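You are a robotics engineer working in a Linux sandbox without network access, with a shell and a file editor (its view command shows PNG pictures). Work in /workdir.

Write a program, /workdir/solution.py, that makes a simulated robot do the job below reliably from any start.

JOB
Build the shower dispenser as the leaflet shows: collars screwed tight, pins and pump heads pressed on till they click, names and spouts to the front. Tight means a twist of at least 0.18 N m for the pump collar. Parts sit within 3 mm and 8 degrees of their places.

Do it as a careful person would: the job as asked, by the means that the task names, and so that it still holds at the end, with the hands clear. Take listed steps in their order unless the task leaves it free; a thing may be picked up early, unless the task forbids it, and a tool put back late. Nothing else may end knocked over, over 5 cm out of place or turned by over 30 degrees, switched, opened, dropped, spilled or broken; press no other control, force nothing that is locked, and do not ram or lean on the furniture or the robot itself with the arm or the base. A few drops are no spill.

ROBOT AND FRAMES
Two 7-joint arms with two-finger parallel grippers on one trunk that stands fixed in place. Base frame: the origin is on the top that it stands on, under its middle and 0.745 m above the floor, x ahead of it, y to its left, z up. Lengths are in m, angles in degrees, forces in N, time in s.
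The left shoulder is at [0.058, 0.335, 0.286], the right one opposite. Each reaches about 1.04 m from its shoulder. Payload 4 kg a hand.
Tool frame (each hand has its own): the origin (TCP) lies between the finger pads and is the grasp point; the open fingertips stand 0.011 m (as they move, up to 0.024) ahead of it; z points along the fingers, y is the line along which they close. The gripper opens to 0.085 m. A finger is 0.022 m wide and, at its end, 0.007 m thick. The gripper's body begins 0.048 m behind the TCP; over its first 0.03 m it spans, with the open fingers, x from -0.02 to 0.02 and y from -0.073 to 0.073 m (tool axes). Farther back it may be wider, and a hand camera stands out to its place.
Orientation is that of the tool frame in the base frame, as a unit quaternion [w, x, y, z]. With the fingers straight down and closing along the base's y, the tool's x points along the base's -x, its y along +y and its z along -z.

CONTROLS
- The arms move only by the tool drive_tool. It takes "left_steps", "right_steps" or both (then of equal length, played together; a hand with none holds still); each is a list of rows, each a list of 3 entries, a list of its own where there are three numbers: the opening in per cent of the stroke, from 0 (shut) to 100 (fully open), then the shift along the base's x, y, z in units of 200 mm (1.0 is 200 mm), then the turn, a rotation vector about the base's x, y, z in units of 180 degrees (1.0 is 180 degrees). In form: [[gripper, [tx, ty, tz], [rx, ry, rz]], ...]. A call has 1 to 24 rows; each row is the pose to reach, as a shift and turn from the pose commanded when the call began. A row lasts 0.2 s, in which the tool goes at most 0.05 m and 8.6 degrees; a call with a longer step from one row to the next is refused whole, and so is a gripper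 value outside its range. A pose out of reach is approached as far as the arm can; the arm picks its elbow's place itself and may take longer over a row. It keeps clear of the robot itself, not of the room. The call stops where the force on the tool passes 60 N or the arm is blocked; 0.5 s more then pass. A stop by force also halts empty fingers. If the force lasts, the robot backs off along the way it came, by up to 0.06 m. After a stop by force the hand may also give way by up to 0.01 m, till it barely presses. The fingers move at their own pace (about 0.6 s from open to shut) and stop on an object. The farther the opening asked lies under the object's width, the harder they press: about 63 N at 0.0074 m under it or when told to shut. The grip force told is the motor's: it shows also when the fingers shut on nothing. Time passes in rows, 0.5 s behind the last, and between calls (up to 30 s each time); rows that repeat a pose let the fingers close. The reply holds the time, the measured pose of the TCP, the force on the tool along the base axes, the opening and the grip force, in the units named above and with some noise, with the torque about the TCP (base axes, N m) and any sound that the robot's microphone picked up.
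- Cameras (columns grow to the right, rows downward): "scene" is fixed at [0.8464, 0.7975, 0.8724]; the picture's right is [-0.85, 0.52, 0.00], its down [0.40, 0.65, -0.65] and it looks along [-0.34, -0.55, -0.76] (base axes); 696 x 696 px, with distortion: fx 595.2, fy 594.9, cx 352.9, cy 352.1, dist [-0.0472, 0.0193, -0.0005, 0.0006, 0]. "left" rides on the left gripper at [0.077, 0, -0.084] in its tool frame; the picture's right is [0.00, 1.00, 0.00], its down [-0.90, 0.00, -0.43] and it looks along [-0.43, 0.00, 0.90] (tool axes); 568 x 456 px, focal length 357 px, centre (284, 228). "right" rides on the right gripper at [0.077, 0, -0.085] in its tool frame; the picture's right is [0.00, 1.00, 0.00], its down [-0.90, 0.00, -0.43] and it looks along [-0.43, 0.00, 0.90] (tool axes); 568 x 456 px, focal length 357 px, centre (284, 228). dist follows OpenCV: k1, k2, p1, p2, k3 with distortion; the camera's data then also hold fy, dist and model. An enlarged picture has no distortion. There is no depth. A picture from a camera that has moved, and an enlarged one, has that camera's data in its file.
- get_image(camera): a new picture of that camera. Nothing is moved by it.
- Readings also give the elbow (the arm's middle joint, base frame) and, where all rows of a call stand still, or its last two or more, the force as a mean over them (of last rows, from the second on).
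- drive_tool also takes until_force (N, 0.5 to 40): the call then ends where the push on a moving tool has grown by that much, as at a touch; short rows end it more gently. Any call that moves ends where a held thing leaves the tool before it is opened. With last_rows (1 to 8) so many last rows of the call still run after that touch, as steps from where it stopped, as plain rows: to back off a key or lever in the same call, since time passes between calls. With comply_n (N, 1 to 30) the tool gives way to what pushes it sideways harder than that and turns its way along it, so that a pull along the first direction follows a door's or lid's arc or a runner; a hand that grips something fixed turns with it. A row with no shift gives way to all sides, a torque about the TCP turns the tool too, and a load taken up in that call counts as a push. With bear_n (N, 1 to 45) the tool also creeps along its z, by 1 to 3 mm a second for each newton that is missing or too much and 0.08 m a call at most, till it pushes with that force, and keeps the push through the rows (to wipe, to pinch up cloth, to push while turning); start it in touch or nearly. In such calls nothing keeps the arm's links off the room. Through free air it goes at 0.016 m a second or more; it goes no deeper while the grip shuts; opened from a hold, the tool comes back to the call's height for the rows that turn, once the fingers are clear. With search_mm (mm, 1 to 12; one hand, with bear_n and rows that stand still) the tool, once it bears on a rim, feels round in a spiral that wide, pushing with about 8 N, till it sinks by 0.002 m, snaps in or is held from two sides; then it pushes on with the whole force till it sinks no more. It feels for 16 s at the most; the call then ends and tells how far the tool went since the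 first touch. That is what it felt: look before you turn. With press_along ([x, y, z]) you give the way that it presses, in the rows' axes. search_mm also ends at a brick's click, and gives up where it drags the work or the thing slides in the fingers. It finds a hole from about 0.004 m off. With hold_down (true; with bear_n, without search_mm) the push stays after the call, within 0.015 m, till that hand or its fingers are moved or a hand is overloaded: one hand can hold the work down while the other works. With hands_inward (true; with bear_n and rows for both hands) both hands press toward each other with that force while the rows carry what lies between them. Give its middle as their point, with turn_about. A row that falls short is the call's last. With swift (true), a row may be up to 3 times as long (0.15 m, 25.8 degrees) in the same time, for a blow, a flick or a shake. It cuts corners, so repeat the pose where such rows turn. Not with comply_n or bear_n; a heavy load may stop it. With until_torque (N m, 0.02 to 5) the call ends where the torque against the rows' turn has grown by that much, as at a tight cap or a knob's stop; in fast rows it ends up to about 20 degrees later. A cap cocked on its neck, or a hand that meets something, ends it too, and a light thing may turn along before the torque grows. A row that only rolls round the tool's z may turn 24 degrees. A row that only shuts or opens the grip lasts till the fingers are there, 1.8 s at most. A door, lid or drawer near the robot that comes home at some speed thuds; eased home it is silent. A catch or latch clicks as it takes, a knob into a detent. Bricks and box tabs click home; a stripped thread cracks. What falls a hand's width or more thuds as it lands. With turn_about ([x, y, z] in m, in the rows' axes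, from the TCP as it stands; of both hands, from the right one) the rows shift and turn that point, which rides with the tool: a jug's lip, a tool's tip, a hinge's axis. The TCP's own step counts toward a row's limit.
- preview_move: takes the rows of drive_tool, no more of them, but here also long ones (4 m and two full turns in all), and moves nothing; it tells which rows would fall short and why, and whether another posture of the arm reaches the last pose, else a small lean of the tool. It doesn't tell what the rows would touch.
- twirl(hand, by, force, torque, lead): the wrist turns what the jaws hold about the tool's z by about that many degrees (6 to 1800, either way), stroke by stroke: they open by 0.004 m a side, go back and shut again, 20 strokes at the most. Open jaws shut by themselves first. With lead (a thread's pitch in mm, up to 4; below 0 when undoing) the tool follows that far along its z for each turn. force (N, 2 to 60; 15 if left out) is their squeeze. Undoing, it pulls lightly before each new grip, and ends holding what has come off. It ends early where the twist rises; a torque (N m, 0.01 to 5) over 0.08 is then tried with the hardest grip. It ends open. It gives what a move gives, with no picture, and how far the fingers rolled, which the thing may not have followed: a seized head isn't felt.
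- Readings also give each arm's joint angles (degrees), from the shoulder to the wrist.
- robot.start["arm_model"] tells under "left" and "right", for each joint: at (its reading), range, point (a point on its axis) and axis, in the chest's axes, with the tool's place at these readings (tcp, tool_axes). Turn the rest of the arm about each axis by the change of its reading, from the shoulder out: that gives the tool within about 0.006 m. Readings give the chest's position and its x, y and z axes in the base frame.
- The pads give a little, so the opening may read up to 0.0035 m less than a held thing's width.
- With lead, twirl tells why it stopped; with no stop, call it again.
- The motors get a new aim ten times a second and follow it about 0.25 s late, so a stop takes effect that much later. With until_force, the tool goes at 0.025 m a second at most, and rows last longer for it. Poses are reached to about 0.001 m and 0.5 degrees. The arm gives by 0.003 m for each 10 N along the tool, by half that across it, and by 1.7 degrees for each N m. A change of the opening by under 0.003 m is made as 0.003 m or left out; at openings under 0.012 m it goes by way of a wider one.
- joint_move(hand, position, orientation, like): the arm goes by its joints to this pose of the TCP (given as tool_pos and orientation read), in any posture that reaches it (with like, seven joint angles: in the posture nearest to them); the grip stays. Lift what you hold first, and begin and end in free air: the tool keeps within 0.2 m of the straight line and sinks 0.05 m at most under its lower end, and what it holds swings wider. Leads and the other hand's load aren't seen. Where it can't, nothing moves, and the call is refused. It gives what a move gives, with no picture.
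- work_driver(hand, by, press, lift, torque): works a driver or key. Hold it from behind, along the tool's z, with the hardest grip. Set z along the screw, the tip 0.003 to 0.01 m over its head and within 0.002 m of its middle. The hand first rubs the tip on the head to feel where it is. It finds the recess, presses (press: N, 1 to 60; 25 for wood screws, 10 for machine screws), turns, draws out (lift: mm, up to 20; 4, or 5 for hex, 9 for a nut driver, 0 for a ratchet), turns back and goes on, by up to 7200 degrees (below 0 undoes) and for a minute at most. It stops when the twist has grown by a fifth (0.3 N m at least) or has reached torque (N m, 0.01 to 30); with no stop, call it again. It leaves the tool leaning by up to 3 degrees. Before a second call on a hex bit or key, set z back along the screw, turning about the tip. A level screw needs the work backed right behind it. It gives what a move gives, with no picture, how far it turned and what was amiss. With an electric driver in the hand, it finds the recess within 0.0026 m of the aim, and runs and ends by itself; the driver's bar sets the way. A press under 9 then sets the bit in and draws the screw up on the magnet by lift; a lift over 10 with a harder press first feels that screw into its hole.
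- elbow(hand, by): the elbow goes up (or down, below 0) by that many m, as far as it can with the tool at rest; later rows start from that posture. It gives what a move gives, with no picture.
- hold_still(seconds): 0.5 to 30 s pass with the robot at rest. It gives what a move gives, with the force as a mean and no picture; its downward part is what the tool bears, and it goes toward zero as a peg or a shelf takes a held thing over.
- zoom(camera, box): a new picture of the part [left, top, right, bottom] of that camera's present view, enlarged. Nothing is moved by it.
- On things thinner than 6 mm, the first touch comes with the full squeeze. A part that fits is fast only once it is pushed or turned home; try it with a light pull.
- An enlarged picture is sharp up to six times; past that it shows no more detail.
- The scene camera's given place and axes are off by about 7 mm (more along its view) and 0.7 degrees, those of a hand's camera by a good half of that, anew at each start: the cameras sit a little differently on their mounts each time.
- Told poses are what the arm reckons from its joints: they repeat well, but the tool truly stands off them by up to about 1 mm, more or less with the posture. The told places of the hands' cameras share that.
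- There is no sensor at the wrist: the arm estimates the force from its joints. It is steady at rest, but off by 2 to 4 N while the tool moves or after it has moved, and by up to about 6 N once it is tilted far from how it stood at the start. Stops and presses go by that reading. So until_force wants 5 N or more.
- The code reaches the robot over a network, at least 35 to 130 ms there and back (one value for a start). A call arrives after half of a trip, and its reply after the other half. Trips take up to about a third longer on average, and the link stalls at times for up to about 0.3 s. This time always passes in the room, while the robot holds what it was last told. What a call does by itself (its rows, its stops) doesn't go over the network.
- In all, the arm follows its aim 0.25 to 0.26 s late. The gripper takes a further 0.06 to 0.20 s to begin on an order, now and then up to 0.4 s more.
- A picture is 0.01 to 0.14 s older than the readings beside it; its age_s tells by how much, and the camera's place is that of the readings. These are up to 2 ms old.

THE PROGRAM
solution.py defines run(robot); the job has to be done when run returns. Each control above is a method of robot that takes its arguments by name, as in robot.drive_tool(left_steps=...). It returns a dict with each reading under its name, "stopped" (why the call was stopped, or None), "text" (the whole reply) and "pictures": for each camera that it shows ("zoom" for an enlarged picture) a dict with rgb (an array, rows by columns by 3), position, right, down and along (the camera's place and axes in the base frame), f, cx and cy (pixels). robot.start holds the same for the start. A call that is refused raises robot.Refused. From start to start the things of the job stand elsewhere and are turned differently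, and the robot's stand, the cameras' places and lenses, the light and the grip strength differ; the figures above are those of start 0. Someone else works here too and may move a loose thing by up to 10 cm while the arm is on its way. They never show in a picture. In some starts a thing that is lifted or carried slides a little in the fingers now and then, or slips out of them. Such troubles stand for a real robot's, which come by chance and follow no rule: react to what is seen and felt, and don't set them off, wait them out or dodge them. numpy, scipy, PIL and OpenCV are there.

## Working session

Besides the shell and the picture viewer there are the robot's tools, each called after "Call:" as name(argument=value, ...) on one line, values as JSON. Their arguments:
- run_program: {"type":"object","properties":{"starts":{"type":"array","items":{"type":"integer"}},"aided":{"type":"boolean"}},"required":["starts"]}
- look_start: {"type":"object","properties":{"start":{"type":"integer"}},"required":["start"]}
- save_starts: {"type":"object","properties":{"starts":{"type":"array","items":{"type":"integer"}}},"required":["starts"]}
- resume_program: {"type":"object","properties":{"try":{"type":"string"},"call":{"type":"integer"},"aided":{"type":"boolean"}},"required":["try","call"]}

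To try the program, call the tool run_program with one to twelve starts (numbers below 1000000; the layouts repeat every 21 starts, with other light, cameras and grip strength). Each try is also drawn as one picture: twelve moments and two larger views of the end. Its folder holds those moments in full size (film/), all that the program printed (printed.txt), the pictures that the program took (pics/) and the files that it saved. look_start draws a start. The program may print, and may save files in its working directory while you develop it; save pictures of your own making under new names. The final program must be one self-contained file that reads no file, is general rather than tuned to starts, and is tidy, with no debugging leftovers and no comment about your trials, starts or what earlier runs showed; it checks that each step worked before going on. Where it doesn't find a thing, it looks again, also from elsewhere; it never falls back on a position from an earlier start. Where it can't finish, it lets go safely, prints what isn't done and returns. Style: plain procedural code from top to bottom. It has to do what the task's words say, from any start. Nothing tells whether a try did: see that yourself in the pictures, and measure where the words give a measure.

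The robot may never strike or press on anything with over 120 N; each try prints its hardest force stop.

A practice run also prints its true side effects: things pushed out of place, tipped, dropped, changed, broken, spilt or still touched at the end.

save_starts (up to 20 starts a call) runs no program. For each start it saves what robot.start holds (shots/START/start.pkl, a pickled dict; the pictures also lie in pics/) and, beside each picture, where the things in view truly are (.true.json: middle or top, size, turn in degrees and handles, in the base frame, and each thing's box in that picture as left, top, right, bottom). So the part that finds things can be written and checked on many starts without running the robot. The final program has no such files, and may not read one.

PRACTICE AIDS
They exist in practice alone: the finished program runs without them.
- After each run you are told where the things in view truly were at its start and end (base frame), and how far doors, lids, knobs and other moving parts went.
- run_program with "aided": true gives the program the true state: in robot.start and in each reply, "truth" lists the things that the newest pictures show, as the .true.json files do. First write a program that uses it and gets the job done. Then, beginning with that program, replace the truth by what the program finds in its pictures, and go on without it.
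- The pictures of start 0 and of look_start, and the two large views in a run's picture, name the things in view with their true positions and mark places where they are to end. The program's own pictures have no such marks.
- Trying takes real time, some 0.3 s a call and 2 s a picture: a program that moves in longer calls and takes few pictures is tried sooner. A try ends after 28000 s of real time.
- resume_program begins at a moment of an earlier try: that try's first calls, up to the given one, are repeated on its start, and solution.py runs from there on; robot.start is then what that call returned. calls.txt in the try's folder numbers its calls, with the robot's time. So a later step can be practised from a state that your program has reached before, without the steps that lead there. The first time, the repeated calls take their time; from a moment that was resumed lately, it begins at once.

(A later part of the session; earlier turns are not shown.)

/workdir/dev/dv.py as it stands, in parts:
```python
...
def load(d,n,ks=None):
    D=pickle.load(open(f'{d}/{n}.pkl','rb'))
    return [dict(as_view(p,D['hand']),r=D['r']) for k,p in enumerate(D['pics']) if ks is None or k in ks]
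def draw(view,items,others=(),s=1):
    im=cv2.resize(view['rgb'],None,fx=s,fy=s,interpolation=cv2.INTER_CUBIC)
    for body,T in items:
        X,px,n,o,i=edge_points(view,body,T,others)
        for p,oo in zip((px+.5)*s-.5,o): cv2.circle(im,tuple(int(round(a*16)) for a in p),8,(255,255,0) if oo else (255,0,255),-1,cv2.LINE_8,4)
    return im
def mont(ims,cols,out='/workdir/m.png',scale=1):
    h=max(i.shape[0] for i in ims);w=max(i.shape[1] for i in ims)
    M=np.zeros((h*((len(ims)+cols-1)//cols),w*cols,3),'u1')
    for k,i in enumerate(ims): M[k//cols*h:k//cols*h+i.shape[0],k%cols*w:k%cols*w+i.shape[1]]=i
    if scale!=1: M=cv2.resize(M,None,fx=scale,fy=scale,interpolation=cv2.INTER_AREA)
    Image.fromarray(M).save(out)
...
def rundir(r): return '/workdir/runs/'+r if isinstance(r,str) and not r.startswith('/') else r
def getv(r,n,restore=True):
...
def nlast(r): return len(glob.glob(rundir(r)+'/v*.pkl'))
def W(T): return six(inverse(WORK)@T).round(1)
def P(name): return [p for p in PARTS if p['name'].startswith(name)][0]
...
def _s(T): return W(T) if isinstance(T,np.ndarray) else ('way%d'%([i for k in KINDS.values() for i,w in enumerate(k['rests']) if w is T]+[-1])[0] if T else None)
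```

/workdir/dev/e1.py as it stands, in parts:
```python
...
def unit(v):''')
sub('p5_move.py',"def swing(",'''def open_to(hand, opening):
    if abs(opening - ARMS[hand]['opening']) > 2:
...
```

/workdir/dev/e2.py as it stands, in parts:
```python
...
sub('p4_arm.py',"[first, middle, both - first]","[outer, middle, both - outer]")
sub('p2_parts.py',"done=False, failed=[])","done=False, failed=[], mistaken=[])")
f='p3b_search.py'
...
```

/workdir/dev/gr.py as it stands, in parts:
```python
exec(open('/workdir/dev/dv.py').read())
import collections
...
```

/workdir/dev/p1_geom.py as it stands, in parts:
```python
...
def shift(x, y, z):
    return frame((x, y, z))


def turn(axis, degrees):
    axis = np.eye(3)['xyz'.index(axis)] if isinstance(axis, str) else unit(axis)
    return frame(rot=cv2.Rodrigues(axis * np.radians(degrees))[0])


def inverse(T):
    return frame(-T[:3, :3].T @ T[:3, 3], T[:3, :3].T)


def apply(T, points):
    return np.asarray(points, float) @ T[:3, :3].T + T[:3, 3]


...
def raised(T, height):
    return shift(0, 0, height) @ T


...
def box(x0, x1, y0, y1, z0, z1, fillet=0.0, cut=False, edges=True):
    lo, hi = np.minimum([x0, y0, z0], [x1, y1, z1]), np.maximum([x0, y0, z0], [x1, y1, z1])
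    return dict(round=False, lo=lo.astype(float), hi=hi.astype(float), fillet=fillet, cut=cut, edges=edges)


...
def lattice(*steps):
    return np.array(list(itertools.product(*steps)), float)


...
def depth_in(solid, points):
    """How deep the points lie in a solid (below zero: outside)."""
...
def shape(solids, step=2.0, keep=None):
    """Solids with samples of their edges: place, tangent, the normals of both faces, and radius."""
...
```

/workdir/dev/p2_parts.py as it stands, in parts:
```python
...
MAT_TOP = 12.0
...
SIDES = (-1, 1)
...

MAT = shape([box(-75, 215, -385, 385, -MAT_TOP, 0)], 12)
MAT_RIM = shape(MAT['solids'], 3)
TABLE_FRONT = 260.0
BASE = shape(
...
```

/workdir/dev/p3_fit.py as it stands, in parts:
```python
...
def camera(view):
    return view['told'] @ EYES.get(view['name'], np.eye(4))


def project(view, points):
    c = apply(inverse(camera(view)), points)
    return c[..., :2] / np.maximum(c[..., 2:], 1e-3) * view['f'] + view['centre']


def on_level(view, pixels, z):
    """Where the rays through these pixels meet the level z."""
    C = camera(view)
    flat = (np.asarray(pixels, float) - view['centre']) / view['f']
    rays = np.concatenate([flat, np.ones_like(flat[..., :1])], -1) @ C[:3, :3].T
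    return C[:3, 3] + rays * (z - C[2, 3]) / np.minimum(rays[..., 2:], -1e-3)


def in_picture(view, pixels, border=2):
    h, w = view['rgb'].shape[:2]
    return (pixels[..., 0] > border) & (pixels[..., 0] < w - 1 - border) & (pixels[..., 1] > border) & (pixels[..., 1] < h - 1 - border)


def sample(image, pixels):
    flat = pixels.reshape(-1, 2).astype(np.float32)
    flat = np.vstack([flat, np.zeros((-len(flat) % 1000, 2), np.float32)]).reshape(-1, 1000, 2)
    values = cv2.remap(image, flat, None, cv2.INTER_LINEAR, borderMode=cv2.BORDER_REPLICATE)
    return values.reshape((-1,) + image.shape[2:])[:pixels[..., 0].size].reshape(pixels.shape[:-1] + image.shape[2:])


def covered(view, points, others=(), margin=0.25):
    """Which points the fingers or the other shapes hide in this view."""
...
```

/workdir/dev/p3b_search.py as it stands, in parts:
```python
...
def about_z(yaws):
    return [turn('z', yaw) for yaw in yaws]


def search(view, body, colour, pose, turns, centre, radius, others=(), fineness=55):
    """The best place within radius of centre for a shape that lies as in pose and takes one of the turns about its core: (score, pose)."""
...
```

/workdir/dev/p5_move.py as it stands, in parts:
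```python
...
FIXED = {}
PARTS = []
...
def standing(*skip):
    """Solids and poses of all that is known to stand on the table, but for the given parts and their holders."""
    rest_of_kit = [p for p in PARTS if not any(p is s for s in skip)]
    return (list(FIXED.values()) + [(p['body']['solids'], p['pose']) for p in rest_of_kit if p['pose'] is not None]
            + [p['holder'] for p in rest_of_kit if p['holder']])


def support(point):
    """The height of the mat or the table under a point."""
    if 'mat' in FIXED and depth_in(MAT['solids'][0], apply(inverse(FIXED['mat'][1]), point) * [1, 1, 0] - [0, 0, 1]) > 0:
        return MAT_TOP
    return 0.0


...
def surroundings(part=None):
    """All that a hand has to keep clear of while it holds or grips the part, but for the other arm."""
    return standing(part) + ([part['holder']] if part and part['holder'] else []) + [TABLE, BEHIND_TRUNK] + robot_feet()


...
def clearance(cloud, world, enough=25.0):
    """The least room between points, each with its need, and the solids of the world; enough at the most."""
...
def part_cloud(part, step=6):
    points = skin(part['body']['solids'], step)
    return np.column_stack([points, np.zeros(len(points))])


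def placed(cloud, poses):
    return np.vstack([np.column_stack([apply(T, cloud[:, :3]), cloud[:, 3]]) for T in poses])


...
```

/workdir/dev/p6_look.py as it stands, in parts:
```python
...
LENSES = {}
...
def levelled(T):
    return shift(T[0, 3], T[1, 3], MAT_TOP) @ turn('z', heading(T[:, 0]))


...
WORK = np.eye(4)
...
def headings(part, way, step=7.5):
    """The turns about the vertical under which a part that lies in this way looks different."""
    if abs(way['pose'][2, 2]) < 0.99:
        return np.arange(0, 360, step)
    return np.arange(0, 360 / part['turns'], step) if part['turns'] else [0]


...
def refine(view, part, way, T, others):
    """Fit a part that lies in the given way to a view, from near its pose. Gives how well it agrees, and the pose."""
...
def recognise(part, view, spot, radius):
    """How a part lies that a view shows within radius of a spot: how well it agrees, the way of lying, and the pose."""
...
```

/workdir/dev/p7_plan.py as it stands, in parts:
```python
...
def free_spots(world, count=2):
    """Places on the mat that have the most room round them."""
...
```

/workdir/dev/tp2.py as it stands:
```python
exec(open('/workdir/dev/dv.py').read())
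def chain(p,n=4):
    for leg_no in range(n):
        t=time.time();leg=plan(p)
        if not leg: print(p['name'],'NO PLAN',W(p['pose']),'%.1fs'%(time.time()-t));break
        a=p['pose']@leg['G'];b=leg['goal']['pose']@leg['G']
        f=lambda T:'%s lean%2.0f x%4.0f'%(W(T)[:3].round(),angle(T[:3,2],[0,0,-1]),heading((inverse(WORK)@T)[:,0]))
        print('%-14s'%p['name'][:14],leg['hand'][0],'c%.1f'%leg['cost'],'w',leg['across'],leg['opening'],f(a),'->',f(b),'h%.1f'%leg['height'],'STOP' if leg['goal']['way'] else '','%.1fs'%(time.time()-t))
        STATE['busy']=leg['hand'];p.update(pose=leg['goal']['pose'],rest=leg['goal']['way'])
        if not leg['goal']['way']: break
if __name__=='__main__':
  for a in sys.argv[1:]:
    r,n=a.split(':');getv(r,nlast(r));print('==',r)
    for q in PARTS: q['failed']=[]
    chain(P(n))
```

```bash
cd /workdir; cat > dev/gs.py <<'E'
import pickle,numpy as np,collections
G=pickle.load(open('dev/gr0.pkl','rb'))+pickle.load(open('dev/gr1.pkl','rb'))
for kd in 'trough grid plate bottle bar pump collar head'.split():
    for ready in (False,True):
      for lab in ('true','near','twin','ghost'):
        for any_ in (False,True):
            g=[d for d in G if d['kind']==kd and d['ready']==ready and d['label']==lab and (d['way']<0)==any_]
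            if g:
                o=np.array([d['score'] for d in g]);n=np.array([d['new'] for d in g])
                print('%-6s %s %-5s %s n%3d old>.72 %3d new>.72 %3d | old>.62 %3d new>.62 %3d  med %.2f %.2f'%(kd,'work' if ready else 'init',lab,'any ' if any_ else 'rest',len(g),(o>.72).sum(),(n>.72).sum(),(o>.62).sum(),(n>.62).sum(),np.median(o),np.median(n)))
E
python dev/gs.py
```

```text
trough init true  rest n 12 old>.72  12 new>.72  12 | old>.62  12 new>.62  12  med 0.98 0.99
trough init ghost rest n  3 old>.72   0 new>.72   0 | old>.62   3 new>.62   3  med 0.66 0.66
trough work true  rest n  3 old>.72   3 new>.72   3 | old>.62   3 new>.62   3  med 0.99 0.99
grid   init true  rest n 12 old>.72  12 new>.72  12 | old>.62  12 new>.62  12  med 0.96 0.97
grid   work true  rest n  8 old>.72   7 new>.72   7 | old>.62   8 new>.62   8  med 0.82 0.83
grid   work ghost rest n  1 old>.72   0 new>.72   0 | old>.62   1 new>.62   1  med 0.67 0.67
grid   work ghost any  n 11 old>.72   2 new>.72   0 | old>.62   9 new>.62   2  med 0.70 0.38
plate  init true  rest n 36 old>.72  36 new>.72  36 | old>.62  36 new>.62  36  med 0.95 0.95
plate  work true  rest n 32 old>.72  27 new>.72  28 | old>.62  30 new>.62  31  med 0.80 0.80
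plate  work true  any  n 12 old>.72  11 new>.72  10 | old>.62  12 new>.62  12  med 0.90 0.89
plate  work near  rest n 11 old>.72  11 new>.72  11 | old>.62  11 new>.62  11  med 0.79 0.84
plate  work near  any  n 30 old>.72  30 new>.72  16 | old>.62  30 new>.62  29  med 0.80 0.79
plate  work ghost rest n 53 old>.72  21 new>.72  19 | old>.62  47 new>.62  45  med 0.69 0.64
plate  work ghost any  n 88 old>.72  16 new>.72  19 | old>.62  69 new>.62  29  med 0.68 0.57
bottle init true  rest n 36 old>.72  36 new>.72  35 | old>.62  36 new>.62  35  med 0.95 0.95
bottle work true  rest n 27 old>.72  27 new>.72  27 | old>.62  27 new>.62  27  med 0.95 0.94
bottle work true  any  n  1 old>.72   0 new>.72   0 | old>.62   1 new>.62   1  med 0.65 0.66
bottle work near  any  n  4 old>.72   3 new>.72   0 | old>.62   4 new>.62   3  med 0.73 0.68
bottle work ghost any  n  4 old>.72   1 new>.72   0 | old>.62   4 new>.62   1  med 0.72 0.54
bar    init true  rest n 12 old>.72  12 new>.72  12 | old>.62  12 new>.62  12  med 0.97 0.97
bar    work true  rest n  4 old>.72   4 new>.72   4 | old>.62   4 new>.62   4  med 0.86 0.84
bar    work true  any  n  7 old>.72   7 new>.72   5 | old>.62   7 new>.62   7  med 0.79 0.76
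bar    work near  rest n 12 old>.72   4 new>.72   4 | old>.62  11 new>.62  11  med 0.68 0.69
bar    work near  any  n  4 old>.72   1 new>.72   1 | old>.62   4 new>.62   1  med 0.71 0.52
bar    work ghost rest n  1 old>.72   0 new>.72   0 | old>.62   0 new>.62   0  med 0.61 0.59
bar    work ghost any  n 11 old>.72   3 new>.72   1 | old>.62   9 new>.62   3  med 0.67 0.45
pump   init true  rest n 36 old>.72  36 new>.72  36 | old>.62  36 new>.62  36  med 0.97 0.97
pump   work true  rest n 49 old>.72  38 new>.72  43 | old>.62  45 new>.62  47  med 0.78 0.84
pump   work true  any  n  9 old>.72   2 new>.72   8 | old>.62   7 new>.62   8  med 0.68 0.80
pump   work near  rest n  5 old>.72   0 new>.72   2 | old>.62   5 new>.62   4  med 0.66 0.70
pump   work near  any  n 14 old>.72   1 new>.72   5 | old>.62  11 new>.62  14  med 0.65 0.70
pump   work ghost rest n  4 old>.72   3 new>.72   2 | old>.62   4 new>.62   4  med 0.73 0.73
pump   work ghost any  n 14 old>.72   1 new>.72   0 | old>.62   7 new>.62   3  med 0.62 0.51
collar init true  rest n 21 old>.72  21 new>.72  21 | old>.62  21 new>.62  21  med 0.91 0.90
collar init ghost rest n 34 old>.72  17 new>.72  14 | old>.62  30 new>.62  22  med 0.72 0.71
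collar work true  rest n 69 old>.72  56 new>.72  56 | old>.62  69 new>.62  68  med 0.78 0.78
collar work true  any  n  6 old>.72   3 new>.72   3 | old>.62   6 new>.62   6  med 0.73 0.72
collar work twin  rest n  2 old>.72   2 new>.72   0 | old>.62   2 new>.62   0  med 0.86 0.00
collar work twin  any  n  2 old>.72   0 new>.72   0 | old>.62   1 new>.62   0  med 0.66 0.11
collar work ghost rest n206 old>.72  46 new>.72  31 | old>.62 183 new>.62  79  med 0.67 0.54
collar work ghost any  n456 old>.72 300 new>.72  21 | old>.62 421 new>.62  63  med 0.75 0.49
head   init true  rest n 25 old>.72  25 new>.72  25 | old>.62  25 new>.62  25  med 0.95 0.96
head   init ghost rest n 11 old>.72  11 new>.72  11 | old>.62  11 new>.62  11  med 0.94 0.94
head   work true  rest n  5 old>.72   5 new>.72   5 | old>.62   5 new>.62   5  med 0.95 0.95
head   work true  any  n  3 old>.72   3 new>.72   3 | old>.62   3 new>.62   3  med 0.81 0.83
head   work near  rest n 19 old>.72  11 new>.72   7 | old>.62  19 new>.62  13  med 0.73 0.70
head   work near  any  n  5 old>.72   3 new>.72   2 | old>.62   5 new>.62   2  med 0.79 0.52
head   work twin  rest n  1 old>.72   1 new>.72   1 | old>.62   1 new>.62   1  med 0.92 0.92
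head   work twin  any  n  1 old>.72   1 new>.72   0 | old>.62   1 new>.62   0  med 0.82 -0.29
head   work ghost rest n  8 old>.72   4 new>.72   4 | old>.62   5 new>.62   7  med 0.73 0.73
head   work ghost any  n  7 old>.72   0 new>.72   2 | old>.62   7 new>.62   3  med 0.67 0.62
```

```bash
cd /workdir; cat > dev/gv.py <<'E'
exec(open('/workdir/dev/dv.py').read())
G=pickle.load(open('dev/gr0.pkl','rb'))+pickle.load(open('dev/gr1.pkl','rb'))
sel=[d for d in G if eval(sys.argv[1])]
seen=[];ims=[]
for d in sel:
    c=d['T'][:3,3]
    if any(r==d['r'] and np.linalg.norm(c-e)<12 for r,e in seen): continue
    seen.append((d['r'],c))
    v=getv(d['r'],d['k']);p=[q for q in PARTS if q['name']==d['name']][0];p['pose']=None
    im=draw(v,[(p['body'],d['T'])],standing(p));im=cv2.resize(im,(300,int(300*im.shape[0]/im.shape[1])),interpolation=cv2.INTER_AREA)
    cv2.putText(im,'%s #%d %.2f>%.2f'%(d['r'][4:],d['k'],d['score'],d['new']),(2,12),0,.45,(255,255,255),1);ims.append(im)
    print(d['r'],d['k'],d['name'],d['cam'],d['way'],d['newway'],W(d['T']),'%.2f %.2f'%(d['score'],d['new']))
mont(ims[:16],4)
E
python dev/gv.py "(d['kind']=='bottle' and not d['ready'] and d['new']<.72) or (d['kind']=='plate' and d['label']=='ghost' and d['new']>.72)"
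```

```text
020_start10 110 blue name plate scene -1 way-1 [  80.7 -194.3   49.5   96.8   21.5   15.1] 0.84 0.85
020_start14 173 green name plate scene -1 way-1 [ 461.3 -224.6    7.6   83.    17.5  -85.3] 0.71 0.77
020_start14 235 green name plate left -1 way-1 [  48.8 -232.8   55.   178.    13.3   65.3] 0.78 0.76
020_start14 241 green name plate left -1 way-1 [  45.7 -245.6   16.7   -0.1    0.8   63.1] 0.76 0.75
020_start14 284 green name plate left -1 way-1 [   4.4 -284.1   19.9  107.7   11.8  154.4] 0.74 0.78
020_start14 395 green name plate right -1 way-1 [  35.1 -311.3   31.  -170.7    4.3  -25.8] 0.74 0.74
020_start14 437 green name plate left 0 way0 [  42.2 -258.6    2.     0.1   -0.2 -117.5] 0.91 0.91
020_start14 481 green name plate scene 0 way0 [  27.2 -239.8    1.4    0.2   -0.1 -147.3] 0.74 0.74
020_start18 143 green name plate scene -1 way-1 [  51.8 -239.5   61.8  134.7   -8.1  145.7] 0.78 0.78
020_start8 12 orange bottle scene 0 None [ -79.1 -382.9    0.    -0.1    0.1   91.5] 0.76 0.00
```

View /workdir/m.png

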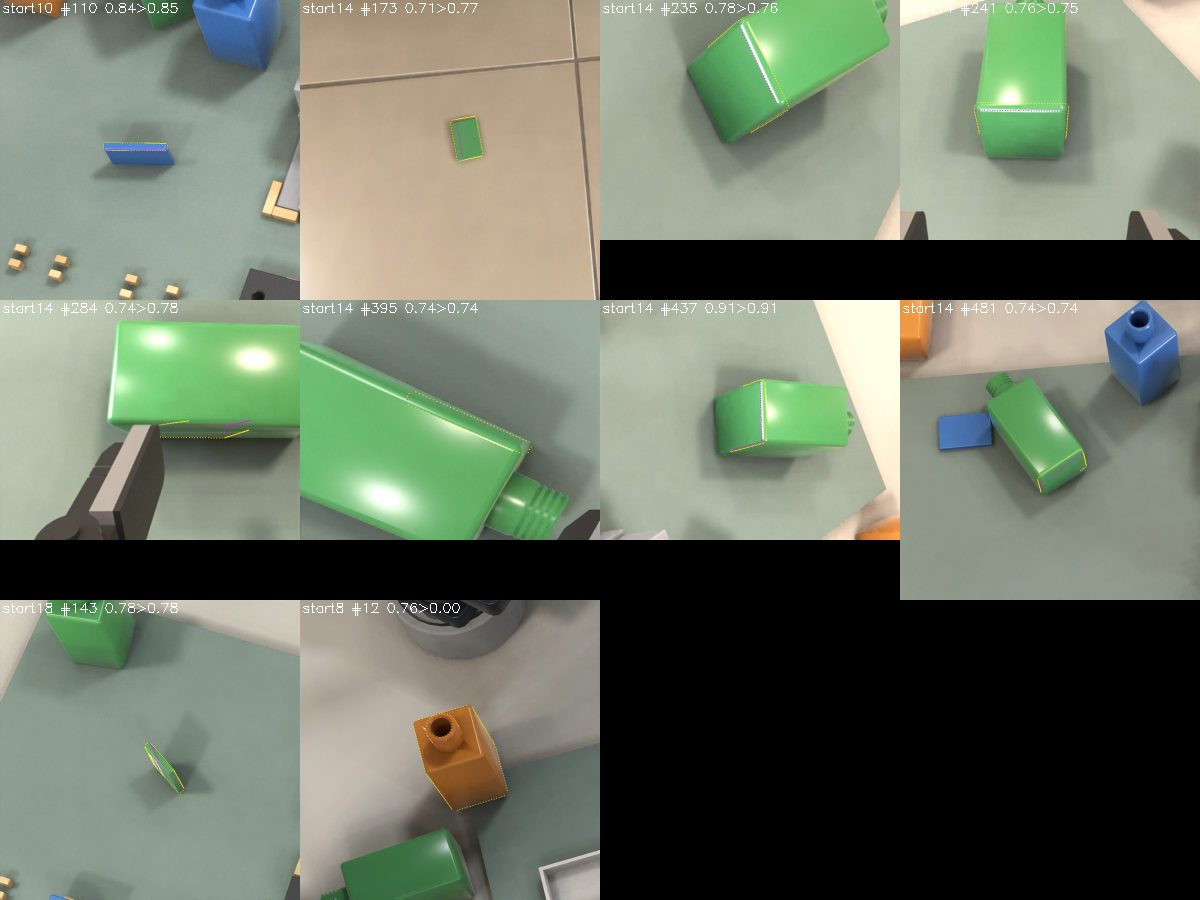

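```bash
cd /workdir; cat > dev/t2.py <<'E'
exec(open('/workdir/dev/dv.py').read())
D=pickle.load(open('runs/020_start8/v012.pkl','rb'))
v=getv('020_start8',12);p=P('orange bottle')
for t in D['truth']:
    if 'bottle' in t['name']: print(t['name'],apply(inverse(WORK),np.array(t['centre'])*1000),t['tilt'],t['yaw'])
print(W(FIXED['mat'][1]),[(q['name'],W(q['pose'])) for q in PARTS if q['pose'] is not None])
c=apply(WORK,[-79.1,-382.9,45])
for r in (12,30):
    s,w,T=recognise(p,v,c,r);print(s,_s(w),_s(T))
way=p['rests'][0];pixel=project(v,c)
for level in (12,0):
    pose=raised(way['pose'],level);centre=on_level(v,pixel,apply(pose,p['core'])[2])
    print(level,[support(centre + d) for d in 12 * lattice(SIDES, SIDES, [0])])
    s,T=search(v,way['body'],'orange',pose,about_z(headings(p,way)),centre,12,standing(p),120);print(s,_s(T))
    s,T=refine(v,p,way,T,standing(p));print(s,_s(T),clearance(placed(part_cloud(p),[T]),standing(p)))
E
python dev/t2.py; grep -n -A12 "^def recognise(" dev/bak020/p6_look.py | tail -8; grep "orange bottle" runs/020_start8/log.txt | head -12 | cut -c1-200
```

```text
refill bottle [ -10.42 -456.83   10.  ] 90 -132.0
refill bottle [ -79.05 -382.63   52.  ] 0 46.0
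refill bottle [ -35.33 -176.13   52.  ] 0 45.0
[-3.5  6.9  0.  -0.   0.  -0. ] []
0.0 None None
0.0 None None
12 [0.0, 0.0, 0.0, 0.0]
0.8374132513999939 [ -79.1 -382.9    0.     0.     0.    90. ]
0.9530890853966723 [ -79.1 -382.9   -0.    -0.1    0.1   91.5] -0.026823053094124916
0 [0.0, 0.0, 0.0, 0.0]
0.8407981395721436 [ -84.5 -384.6  -12.     0.     0.    90. ]
0.8951973357161275 [ -84.9 -384.7  -12.    -0.1    0.1   90.7] -5.870341833484347
204-        pose = raised(way['pose'], level)
205-        centre = on_level(view, pixel, apply(pose, part['core'])[2]) + (apply(pose, way['body']['core']) - apply(pose, part['core']))
206-        if level in [support(centre + d) for d in radius * lattice(SIDES, SIDES, [0])]:
207-            score, T = search(view, way['body'], colour_of(part, way), pose, about_z(headings(part, way, step)), centre, radius, others, 120)
208-            if score > 0.35:
209-                score, T = refine(view, part, way, T, others)
210-                score -= 0.04 * (way is not part['rests'][0]) + 0.2 * (level > support(apply(T, part['core'])))
211-                if score > best[0] and clearance(placed(cloud, [T]), others) > -4:
  32   44.8     recognise orange bottle scene [  89.39 -124.96   45.  ] 30 -> (0.76,way0,W[ -79.1 -382.9   -0.    -0.1    0.1   91.5]) cpu0.5
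  33   44.8     recognise orange bottle scene [  69.67 -111.81   22.  ] 30 -> (0.00,None,None) cpu0.3
  33   44.8    seek orange bottle scene arr(28, 3) 0.72 False -> True cpu1.3
  38   44.8     recognise pump of the orange bottle scene [521.92 237.09 120.  ] 30 -> (0.98,way0,W[-35.3 175.2  98.   -0.   -0.3  44.5]) cpu0.6
  38   44.8    seek pump of the orange bottle scene arr(28, 3) 0.72 False -> True cpu0.8
  42   44.8     recognise head of the orange bottle scene [726.83 264.47  23.  ] 28.23 -> (0.94,way0,W[ 90.2 340.5   0.    0.   -0.   -0.2]) cpu0.9
  42   44.8    seek head of the orange bottle scene arr(28, 3) 0.72 False -> True cpu4.3
  45   44.8     recognise collar of the orange bottle scene [567.33 191.59  24.  ] 18.25 -> (0.85,way0,W[ 30.4 175.4   0.    0.   -0.   45.1]) cpu0.3
  45   44.8    seek collar of the orange bottle scene arr(28, 3) 0.72 False -> True cpu1.3
  53   44.8  orange bottle W[ -79.1 -382.9   -0.    -0.1    0.1   91.5] [0] False
  53   44.8  pump of the orange bottle W[-35.3 175.2  98.   -0.   -0.3  44.5] [0] False
  53   44.8  collar of the orange bottle W[ 30.4 175.4   0.    0.   -0.   45.1] [0] False
```

```bash
cd /workdir; cat > dev/t2.py <<'E'
exec(open('/workdir/dev/dv.py').read())
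import os
for r in sorted(os.listdir('runs')):
    if r[:3] in('019','020'):
        getv(r,20);print(r,W(FIXED['mat'][1]),W(FIXED['leaflet'][1]))
v=getv('020_start8',12);im=draw(v,[(MAT_RIM,FIXED['mat'][1])]);
v=getv('020_start8',13);im2=draw(v,[(MAT_RIM,FIXED['mat'][1])]);
mont([im,im2],2,scale=.8)
E
python dev/t2.py
```

```text
019_start0 [-2.   5.9  0.  -0.   0.  -0. ] [-104.2  -22.   -12.     0.   -30.     0.6]
019_start1 [-4.5 -7.   0.   0.  -0.  -0.1] [-148.4   24.4  -12.    -0.   -30.     4.4]
019_start16 [-1.8  6.5  0.   0.   0.   0. ] [-155.9  -10.8  -12.    -0.   -30.     6.3]
019_start4 [-2.2 -5.7  0.   0.   0.   0. ] [-155.2    4.8  -12.    -0.   -30.     2.1]
019_start6 [-5.   5.8 -0.  -0.  -0.  -0. ] [-136.2  -65.7  -12.    -0.   -30.     3.1]
019_start9 [-4.6 -6.5 -0.  -0.  -0.  -0. ] [-133.1   -4.3  -12.    -0.   -30.    -2.4]
020_start1 [-4.5 -7.   0.   0.  -0.  -0.1] [-148.3   24.4  -12.     0.   -30.     4.4]
020_start10 [-1.8 -5.8  0.  -0.   0.  -0. ] [-149.3  -28.1  -12.     0.   -30.    -2.1]
020_start11 [-1.7  7.2  0.  -0.   0.   0.1] [-134.9  -13.1  -12.    -0.   -30.    -0. ]
020_start13 [-1.1 -5.4  0.   0.  -0.  -0. ] [-128.   -33.9  -12.     0.   -30.     2. ]
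020_start14 [-1.7  6.   0.  -0.   0.   0. ] [-148.    45.2  -12.     0.   -30.     0.3]
020_start18 [-2.3  7.4  0.  -0.   0.  -0.1] [-123.4   65.3  -12.     0.   -30.     1.1]
020_start2 [-4.9  6.2 -0.  -0.  -0.   0.2] [-147.7   68.7  -12.    -0.   -30.     1.1]
020_start20 [-4.6 -9.7 -0.  -0.  -0.  -0.1] [-123.4  -60.7  -12.    -0.   -30.     1.5]
020_start3 [-2.9  6.   0.  -0.   0.  -0.1] [-130.5   36.   -12.     0.   -30.    -6.2]
020_start5 [-1.2  6.4  0.   0.   0.   0. ] [-123.2    4.6  -12.     0.   -30.     4.1]
020_start7 [-1.6  6.8  0.  -0.   0.  -0.1] [-151.7   35.7  -12.    -0.   -30.    -6.4]
020_start8 [-3.5  6.9  0.  -0.   0.  -0. ] [-142.7   44.7  -12.    -0.   -30.    -0. ]
```

View /workdir/m.png

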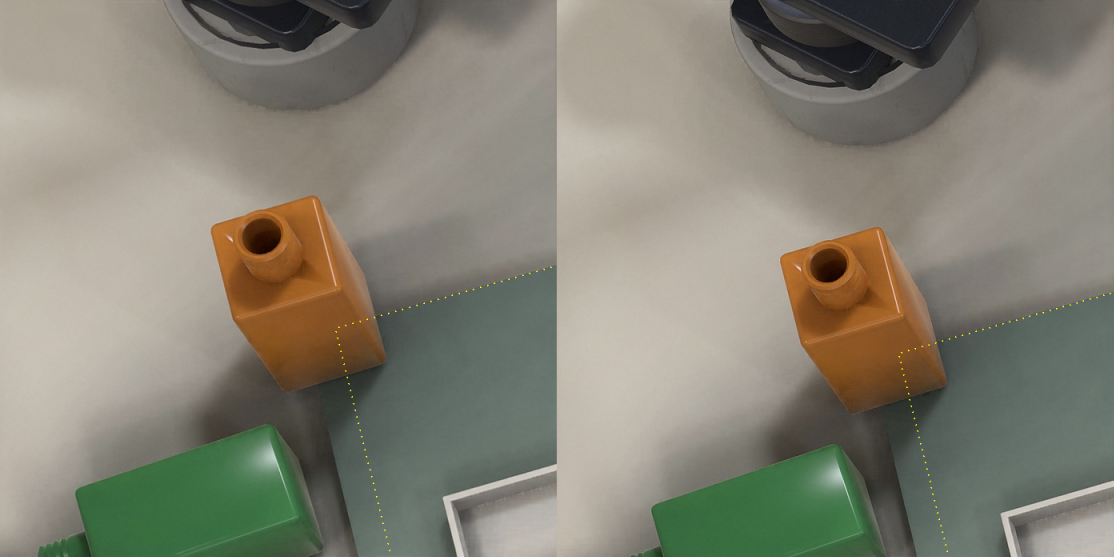

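```bash
cd /workdir; cat > dev/t2.py <<'E'
exec(open('/workdir/dev/dv.py').read())
import os
for r in sorted(os.listdir('runs')):
    if r[:3] in('020',):
        acc={k:[] for k in ('x0','x1','y0','y1')}
        for n in range(11,nlast(r),3):
            v=getv(r,n)
            if v['name']=='scene' and v['f']>1500: continue
            for k,(pts,d) in dict(x0=(lattice([-78],range(-370,370,10),[0]),[1,0,0]),x1=(lattice([213],range(-370,370,10),[0]),[1,0,0]),y0=(lattice(range(-60,200,6),[-391],[0]),[0,1,0]),y1=(lattice(range(-60,200,6),[391],[0]),[0,1,0])).items():
                X=apply(WORK,pts);px=project(v,X);ok=in_picture(v,px,25)&(apply(inverse(camera(v)),X)[:,2]>50);ok[ok]=~covered(v,X[ok]+[0,0,1],[t for t in standing() if t is not FIXED['mat']])
                if ok.sum()<8: continue
                offs=np.arange(-8,8.1,.25);prof=np.array([sample(v['soft'],project(v,apply(WORK,pts[ok]+o*np.array(d)))).mean(0) for o in offs])
                g=np.linalg.norm(prof[2:]-prof[:-2],axis=1);C=apply(inverse(WORK),camera(v)[:3,3]);ax=0 if k[0]=='x' else 1
                inside=(C[ax]-pts[0][ax])*(1 if k[1]=='0' else -1)>0
                if inside: acc[k].append(pts[0][ax]+offs[1+g.argmax()])
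        print(r,{k:(round(float(np.median(a)),1),len(a)) for k,a in acc.items() if a})
E
python dev/t2.py
```

```text
020_start1 {'x0': (-79.5, 72), 'x1': (210.5, 49), 'y0': (-389.5, 19), 'y1': (391.0, 20)}
020_start10 {'x0': (-80.0, 75), 'x1': (210.5, 38), 'y0': (-391.0, 23), 'y1': (391.8, 16)}
020_start11 {'x0': (-79.5, 118), 'x1': (212.2, 69), 'y0': (-392.5, 43), 'y1': (389.8, 31)}
020_start13 {'x0': (-79.5, 52), 'x1': (210.5, 31), 'y0': (-389.8, 14), 'y1': (390.8, 10)}
020_start14 {'x0': (-79.0, 91), 'x1': (209.6, 50), 'y0': (-392.8, 71), 'y1': (391.0, 12)}
020_start18 {'x0': (-80.1, 176), 'x1': (209.8, 126), 'y0': (-390.2, 86), 'y1': (396.5, 65)}
020_start2 {'x0': (-80.2, 51), 'x1': (209.9, 22), 'y0': (-391.0, 8), 'y1': (390.5, 7)}
020_start20 {'x0': (-79.5, 53), 'x1': (210.5, 36), 'y0': (-391.9, 22), 'y1': (388.2, 20)}
020_start3 {'x0': (-78.4, 102), 'x1': (211.8, 71), 'y0': (-388.8, 42), 'y1': (390.8, 14)}
020_start5 {'x0': (-80.0, 67), 'x1': (210.5, 68), 'y0': (-391.5, 45), 'y1': (390.5, 21)}
020_start7 {'x0': (-79.2, 96), 'x1': (210.5, 58), 'y0': (-390.8, 29), 'y1': (390.8, 21)}
020_start8 {'x0': (-79.5, 108), 'x1': (210.2, 73), 'y0': (-389.5, 35), 'y1': (391.2, 36)}
```

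```bash
cd /workdir; python - <<'E'
import sys;sys.path.insert(0,'dev');from sub import *
sub('p2_parts.py',"box(-75, 215, -385, 385, -MAT_TOP, 0)","box(-80, 210, -391, 391, -MAT_TOP, 0)")
sub('p2_parts.py',"TABLE_FRONT = 260.0","TABLE_FRONT = 255.0")
sub('p5_move.py','''def support(point):
    """The height of the mat or the table under a point."""
    if 'mat' in FIXED and depth_in(MAT['solids'][0], apply(inverse(FIXED['mat'][1]), point) * [1, 1, 0] - [0, 0, 1]) > 0:
        return MAT_TOP
    return 0.0
''','''def support(point, margin=0.0):
    """The height of the mat or the table under a point, with the mat taken as wider by a margin."""
    mat, (x, y, _) = MAT['solids'][0], apply(inverse(FIXED['mat'][1]), point)
    return MAT_TOP if mat['lo'][0] - margin < x < mat['hi'][0] + margin and abs(y) < mat['hi'][1] + margin else 0.0
''')
sub('p6_look.py',"if level in [support(centre + d) for d in radius * lattice(SIDES, SIDES, [0])]:","if level in (support(centre, -radius - 4), support(centre, radius + 4)):")
sub('p6_look.py',"0.2 * (level > support(apply(T, part['core'])))","0.2 * (level > support(apply(T, part['core']), 4))")
E
grep -n "support(" dev/p*.py | cut -c1-170
cat >> dev/dv.py <<'E'
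_getv=getv
def getv(r,n,restore=True):
    v=_getv(r,n,restore)
    if restore:
        if 'mat' in FIXED and r[:3]<'021': FIXED['mat']=MAT['solids'],levelled(WORK)
        D=pickle.load(open('%s/v%03d.pkl'%(rundir(r),n),'rb'))
        LENSES.update({k:dict(l,rgb=np.zeros(l['rgb'],'u1')) for k,l in D['state']['LENSES'].items()})
    return v
def due(part): return True
E
cat > dev/tp3.py <<'E'
exec(open('/workdir/dev/tp2.py').read().split("if __name__")[0])
# chains for each kind/rest lying in the open
r=sys.argv[1];rng=np.random.default_rng(int(sys.argv[2]))
for name in sys.argv[3].split(','):
    getv(r,60);p=P(name)
    for k in range(len(p['rests'])):
      for flip in ([0,1,2,3] if p['kind']=='plate' and k else [0]):
        getv(r,60);p=P(name);way=p['rests'][k]
        if way['holder'] and placed(part_cloud(p),[way['pose']])[:,2].min()>1: continue
        for q in PARTS:
            if q is p: break
            q.update(pose=WORK@q['place'],rest=None,done=True)
        spot=free_spots(surroundings(p))[0];core=apply(way['pose'],p['core'])
        T=shift(*spot)@turn('z',rng.uniform(0,360))@shift(-core[0],-core[1],0)@way['pose']
        if flip: T=T@shift(0,0,15)@turn('zxy'[flip-1],180)@shift(0,0,-15)
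        p.update(pose=T,rest=way,failed=[]);print('== rest',k,flip);chain(p,5)
E
(python dev/tp3.py 020_start1 0 "drip trough,drip grid,orange name,orange bottle" > /tmp/a.txt 2>&1 &  python dev/tp3.py 020_start5 1 "locking,first pin,pump of the or,collar of the or,head of the or" > /tmp/b.txt 2>&1; wait); cut -c1-170 /tmp/a.txt /tmp/b.txt
```

```text
dev/p5_move.py:17:def support(point, margin=0.0):
dev/p6_look.py:245:        if level in (support(centre, -radius - 4), support(centre, radius + 4)):
dev/p6_look.py:250:                score -= 0.04 * (way is not part['rests'][0]) + 0.2 * (level > support(apply(T, part['core']), 4)) + 0.07 * (clearance(points, others) 
dev/p6_look.py:399:    return np.array([[*spot[:2], support(spot)] for spot in centre + TILE * lattice(steps, steps, [0])])
dev/p7_plan.py:105:                            & (apply(T, tips)[..., 2].min(1) > support(apply(T, part['core'])) + 0.3))
dev/p7_plan.py:151:                if clearance(points, things) > 6 and all(support(p) for p in points[::40, :3]):
== rest 0 0
drip trough    l c2.9 w 3 19.0 [  76. -233.   32.] lean 0 x -41 -> [81. 12. 38.] lean 0 x  90 h0.0  0.6s
== rest 1 0
drip trough    l c12.3 w 44 60.0 [  76. -211.   25.] lean15 x   7 -> [  80. -193.   94.] lean75 x  90 h0.0 STOP 4.9s
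drip trough    r c12.5 w 3 19.0 [  60. -233.  107.] lean75 x  90 -> [ 81. -17.  37.] lean15 x -90 h0.7  0.5s
== rest 2 0
drip trough    l c10.7 w 16 32.0 [  76. -196.   50.] lean45 x -75 -> [  30. -302.  104.] lean45 x  90 h0.0 STOP 6.4s
drip trough    l c10.9 w 3 19.0 [   7. -351.  107.] lean75 x  -0 -> [81. 17. 37.] lean15 x  90 h0.7  0.2s
== rest 3 0
drip trough    r c12.1 w 3 19.0 [  62. -235.   83.] lean75 x -84 -> [81.  7. 37.] lean15 x  90 h0.7  0.4s
== rest 0 0
drip grid      l c4.3 w 36 52.0 [  80. -210.   35.] lean 0 x  23 -> [60.  0. 44.] lean 0 x  90 h1.3  0.6s
== rest 1 0
drip grid      l c10.4 w 36 52.0 [  75. -218.   29.] lean30 x  58 -> [  80. -187.   95.] lean60 x  90 h0.0 STOP 8.5s
drip grid      r c13.6 w 36 52.0 [  80. -231.   84.] lean75 x -90 -> [60.  2. 45.] lean15 x  90 h2.0  0.6s
== rest 2 0
drip grid      r c11.4 w 21 37.0 [  77. -200.   46.] lean30 x -52 -> [  48. -352.   96.] lean60 x -60 h0.0 STOP 11.1s
drip grid      l c13.5 w 36 52.0 [  14. -340.  111.] lean75 x  30 -> [60. 25. 43.] lean15 x  90 h6.4  0.8s
== rest 3 0
drip grid      l c10.9 w 36 52.0 [  66. -208.   99.] lean45 x  -7 -> [  18. -337.   29.] lean45 x-150 h0.0 STOP 7.0s
drip grid      l c4.3 w 36 52.0 [  30. -330.   35.] lean 0 x  30 -> [60.  0. 44.] lean 0 x  90 h1.3  0.3s
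== rest 0 0
orange name pl l c2.7 w 5 21.0 [  80. -210.   45.] lean 0 x -74 -> [30.  0. 57.] lean 0 x  90 h1.7  0.4s
== rest 1 0
orange name pl l c5.0 w 30 46.0 [  77. -209.   24.] lean 0 x  67 -> [  77. -210.   24.] lean 0 x  90 h0.0 STOP 14.0s
orange name pl l c5.0 w 30 46.0 [  77. -210.   24.] lean 0 x  90 -> [  77. -210.   24.] lean 0 x  90 h0.0 STOP 13.3s
orange name pl l c5.0 w 30 46.0 [  77. -210.   24.] lean 0 x  90 -> [  77. -210.   24.] lean 0 x  90 h0.0 STOP 14.5s
orange name pl l c5.0 w 30 46.0 [  77. -210.   24.] lean 0 x  90 -> [  77. -210.   24.] lean 0 x  90 h0.0 STOP 13.8s
orange name pl l c5.0 w 30 46.0 [  77. -210.   24.] lean 0 x  90 -> [  77. -210.   24.] lean 0 x  90 h0.0 STOP 14.0s
== rest 1 1
orange name pl r c15.2 w 44 60.0 [  84. -219.   21.] lean60 x 114 -> [  71. -226.   28.] lean30 x-120 h0.0 STOP 1.8s
orange name pl l c3.5 w 5 21.0 [  80. -210.   45.] lean 0 x -30 -> [30.  0. 57.] lean 0 x  90 h1.7  0.6s
== rest 1 2
orange name pl r c14.6 w 30 46.0 [  77. -224.   22.] lean60 x  91 -> [  45. -342.   36.] lean30 x -30 h0.0 STOP 18.0s
orange name pl l c11.7 w 5 21.0 [  42. -309.   32.] lean60 x-120 -> [30. 10. 54.] lean30 x  90 h6.6  1.7s
== rest 1 3
orange name pl l c14.6 w 30 46.0 [  91. -197.   26.] lean30 x  39 -> [  89. -188.   39.] lean60 x-120 h0.0 STOP 7.3s
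orange name pl l c2.4 w 5 21.0 [  86. -214.   42.] lean 0 x -30 -> [  84. -204.   42.] lean 0 x  60 h0.0 STOP 16.8s
orange name pl l c11.0 w 5 21.0 [  92. -189.   32.] lean60 x-120 -> [30. 10. 54.] lean30 x  90 h6.6  2.0s
== rest 2 0
orange name pl r c12.0 w 5 21.0 [  83. -226.   44.] lean75 x 102 -> [  80. -188.   34.] lean15 x  90 h0.0 STOP 21.1s
orange name pl l c3.3 w 5 21.0 [  80. -210.   45.] lean 0 x  90 -> [30.  0. 57.] lean 0 x  90 h1.7  0.5s
== rest 2 1
orange name pl r c14.3 w 30 46.0 [  80. -232.   31.] lean45 x -97 -> [  77. -219.   25.] lean45 x  90 h0.0 STOP 15.4s
orange name pl r c5.5 w 30 46.0 [  77. -210.   24.] lean 0 x  90 -> [  77. -210.   24.] lean 0 x  90 h0.0 STOP 14.5s
orange name pl r c5.5 w 30 46.0 [  77. -210.   24.] lean 0 x  90 -> [  77. -210.   24.] lean 0 x  90 h0.0 STOP 14.2s
orange name pl r c5.5 w 30 46.0 [  77. -210.   24.] lean 0 x  90 -> [  77. -210.   24.] lean 0 x  90 h0.0 STOP 15.6s
orange name pl r c5.5 w 30 46.0 [  77. -210.   24.] lean 0 x  90 -> [  77. -210.   24.] lean 0 x  90 h0.0 STOP 13.9s
== rest 2 2
orange name pl r c15.0 w 30 46.0 [  69. -226.   36.] lean30 x-117 -> [  77. -224.   22.] lean60 x  90 h0.0 STOP 10.5s
orange name pl r c5.5 w 30 46.0 [  77. -210.   24.] lean 0 x  90 -> [  77. -210.   24.] lean 0 x  90 h0.0 STOP 14.6s
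orange name pl r c5.5 w 30 46.0 [  77. -210.   24.] lean 0 x  90 -> [  77. -210.   24.] lean 0 x  90 h0.0 STOP 13.7s
orange name pl r c5.5 w 30 46.0 [  77. -210.   24.] lean 0 x  90 -> [  77. -210.   24.] lean 0 x  90 h0.0 STOP 12.0s
orange name pl r c5.5 w 30 46.0 [  77. -210.   24.] lean 0 x  90 -> [  77. -210.   24.] lean 0 x  90 h0.0 STOP 12.6s
== rest 2 3
orange name pl l c10.6 w 5 21.0 [  98. -195.   39.] lean30 x  41 -> [  89. -195.   35.] lean60 x-120 h0.0 STOP 10.0s
orange name pl l c2.3 w 5 21.0 [  80. -210.   45.] lean 0 x  60 -> [30.  0. 57.] lean 0 x  90 h1.7  0.1s
== rest 0 0
orange bottle  l c4.1 w 44 60.0 [  55. -270.   78.] lean 0 x  15 -> [-0.  0. 84.] lean 0 x  90 h0.0  0.2s
== rest 1 0
orange bottle  l c11.4 w 44 60.0 [  52. -261.   31.] lean15 x 108 -> [  46. -270.   54.] lean75 x  -0 h0.0 STOP 2.8s
orange bottle  l c4.1 w 44 60.0 [  55. -270.   78.] lean 0 x  90 -> [-0.  0. 84.] lean 0 x  90 h0.0  0.1s
== rest 1 0
locking bar    l c5.7 w 36 52.0 [  30. -210.   23.] lean 0 x -41 -> [  0.  -0. 112.] lean 0 x -90 h0.0  0.2s
== rest 1 0
first pin      l c12.3 w 15.0 31.0 [  42. -204.   27.] lean30 x-153 -> [   0. -119.  114.] lean60 x -90 h3.0  2.9s
== rest 2 0
first pin      l c10.8 w 6.0 22.0 [  23. -228.   34.] lean45 x-113 -> [155.  27.  26.] lean45 x -90 h0.0 STOP 29.5s
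first pin      l c11.4 w 15.0 31.0 [155. -11.  26.] lean45 x -90 -> [  0. -81. 112.] lean45 x -90 h8.2  2.0s
== rest 1 0
pump of the or l c10.8 w 12 28.0 [  40. -205.   31.] lean25 x  26 -> [ -9.  16. 134.] lean60 x -60 h0.0  1.2s
== rest 0 0
collar of the  l c2.8 w 29 45.0 [  30. -210.   27.] lean 0 x -53 -> [  0.   0. 122.] lean 0 x -30 h0.0  0.4s
== rest 1 0
collar of the  l c11.5 w 29 45.0 [  36. -204.   28.] lean45 x-133 -> [  20. -227.   23.] lean45 x-120 h1.6 STOP 11.9s
collar of the  r c11.5 w 29 45.0 [  34. -204.   29.] lean30 x  60 -> [ 14.  -0. 114.] lean60 x 180 h2.5  1.0s
== rest 2 0
collar of the  r c12.2 w 29 45.0 [  43. -214.   23.] lean60 x 163 -> [  8.   0. 120.] lean30 x  -0 h0.9  1.2s
== rest 0 0
head of the or l c2.8 w 26.0 42.0 [  30. -210.   28.] lean 0 x-138 -> [  0.  -0. 160.] lean 0 x  30 h0.0  0.3s
== rest 1 0
head of the or r c17.3 w 63.0 79.0 [  47. -198.   20.] lean60 x 153 -> [  53. -208.   23.] lean30 x  60 h0.0 STOP 2.5s
head of the or l c12.6 w 63.0 79.0 [  40. -230.   22.] lean45 x-120 -> [ 18.   9. 156.] lean45 x -90 h0.0  0.2s
== rest 2 0
head of the or l c12.8 w 63.0 79.0 [  49. -201.   24.] lean30 x -35 -> [ 18.  11. 153.] lean60 x -90 h0.0  0.2s
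== rest 3 0
head of the or l c11.7 w 63.0 79.0 [  50. -216.   24.] lean30 x-134 -> [ 18. -11. 153.] lean60 x -90 h0.0  0.2s
```

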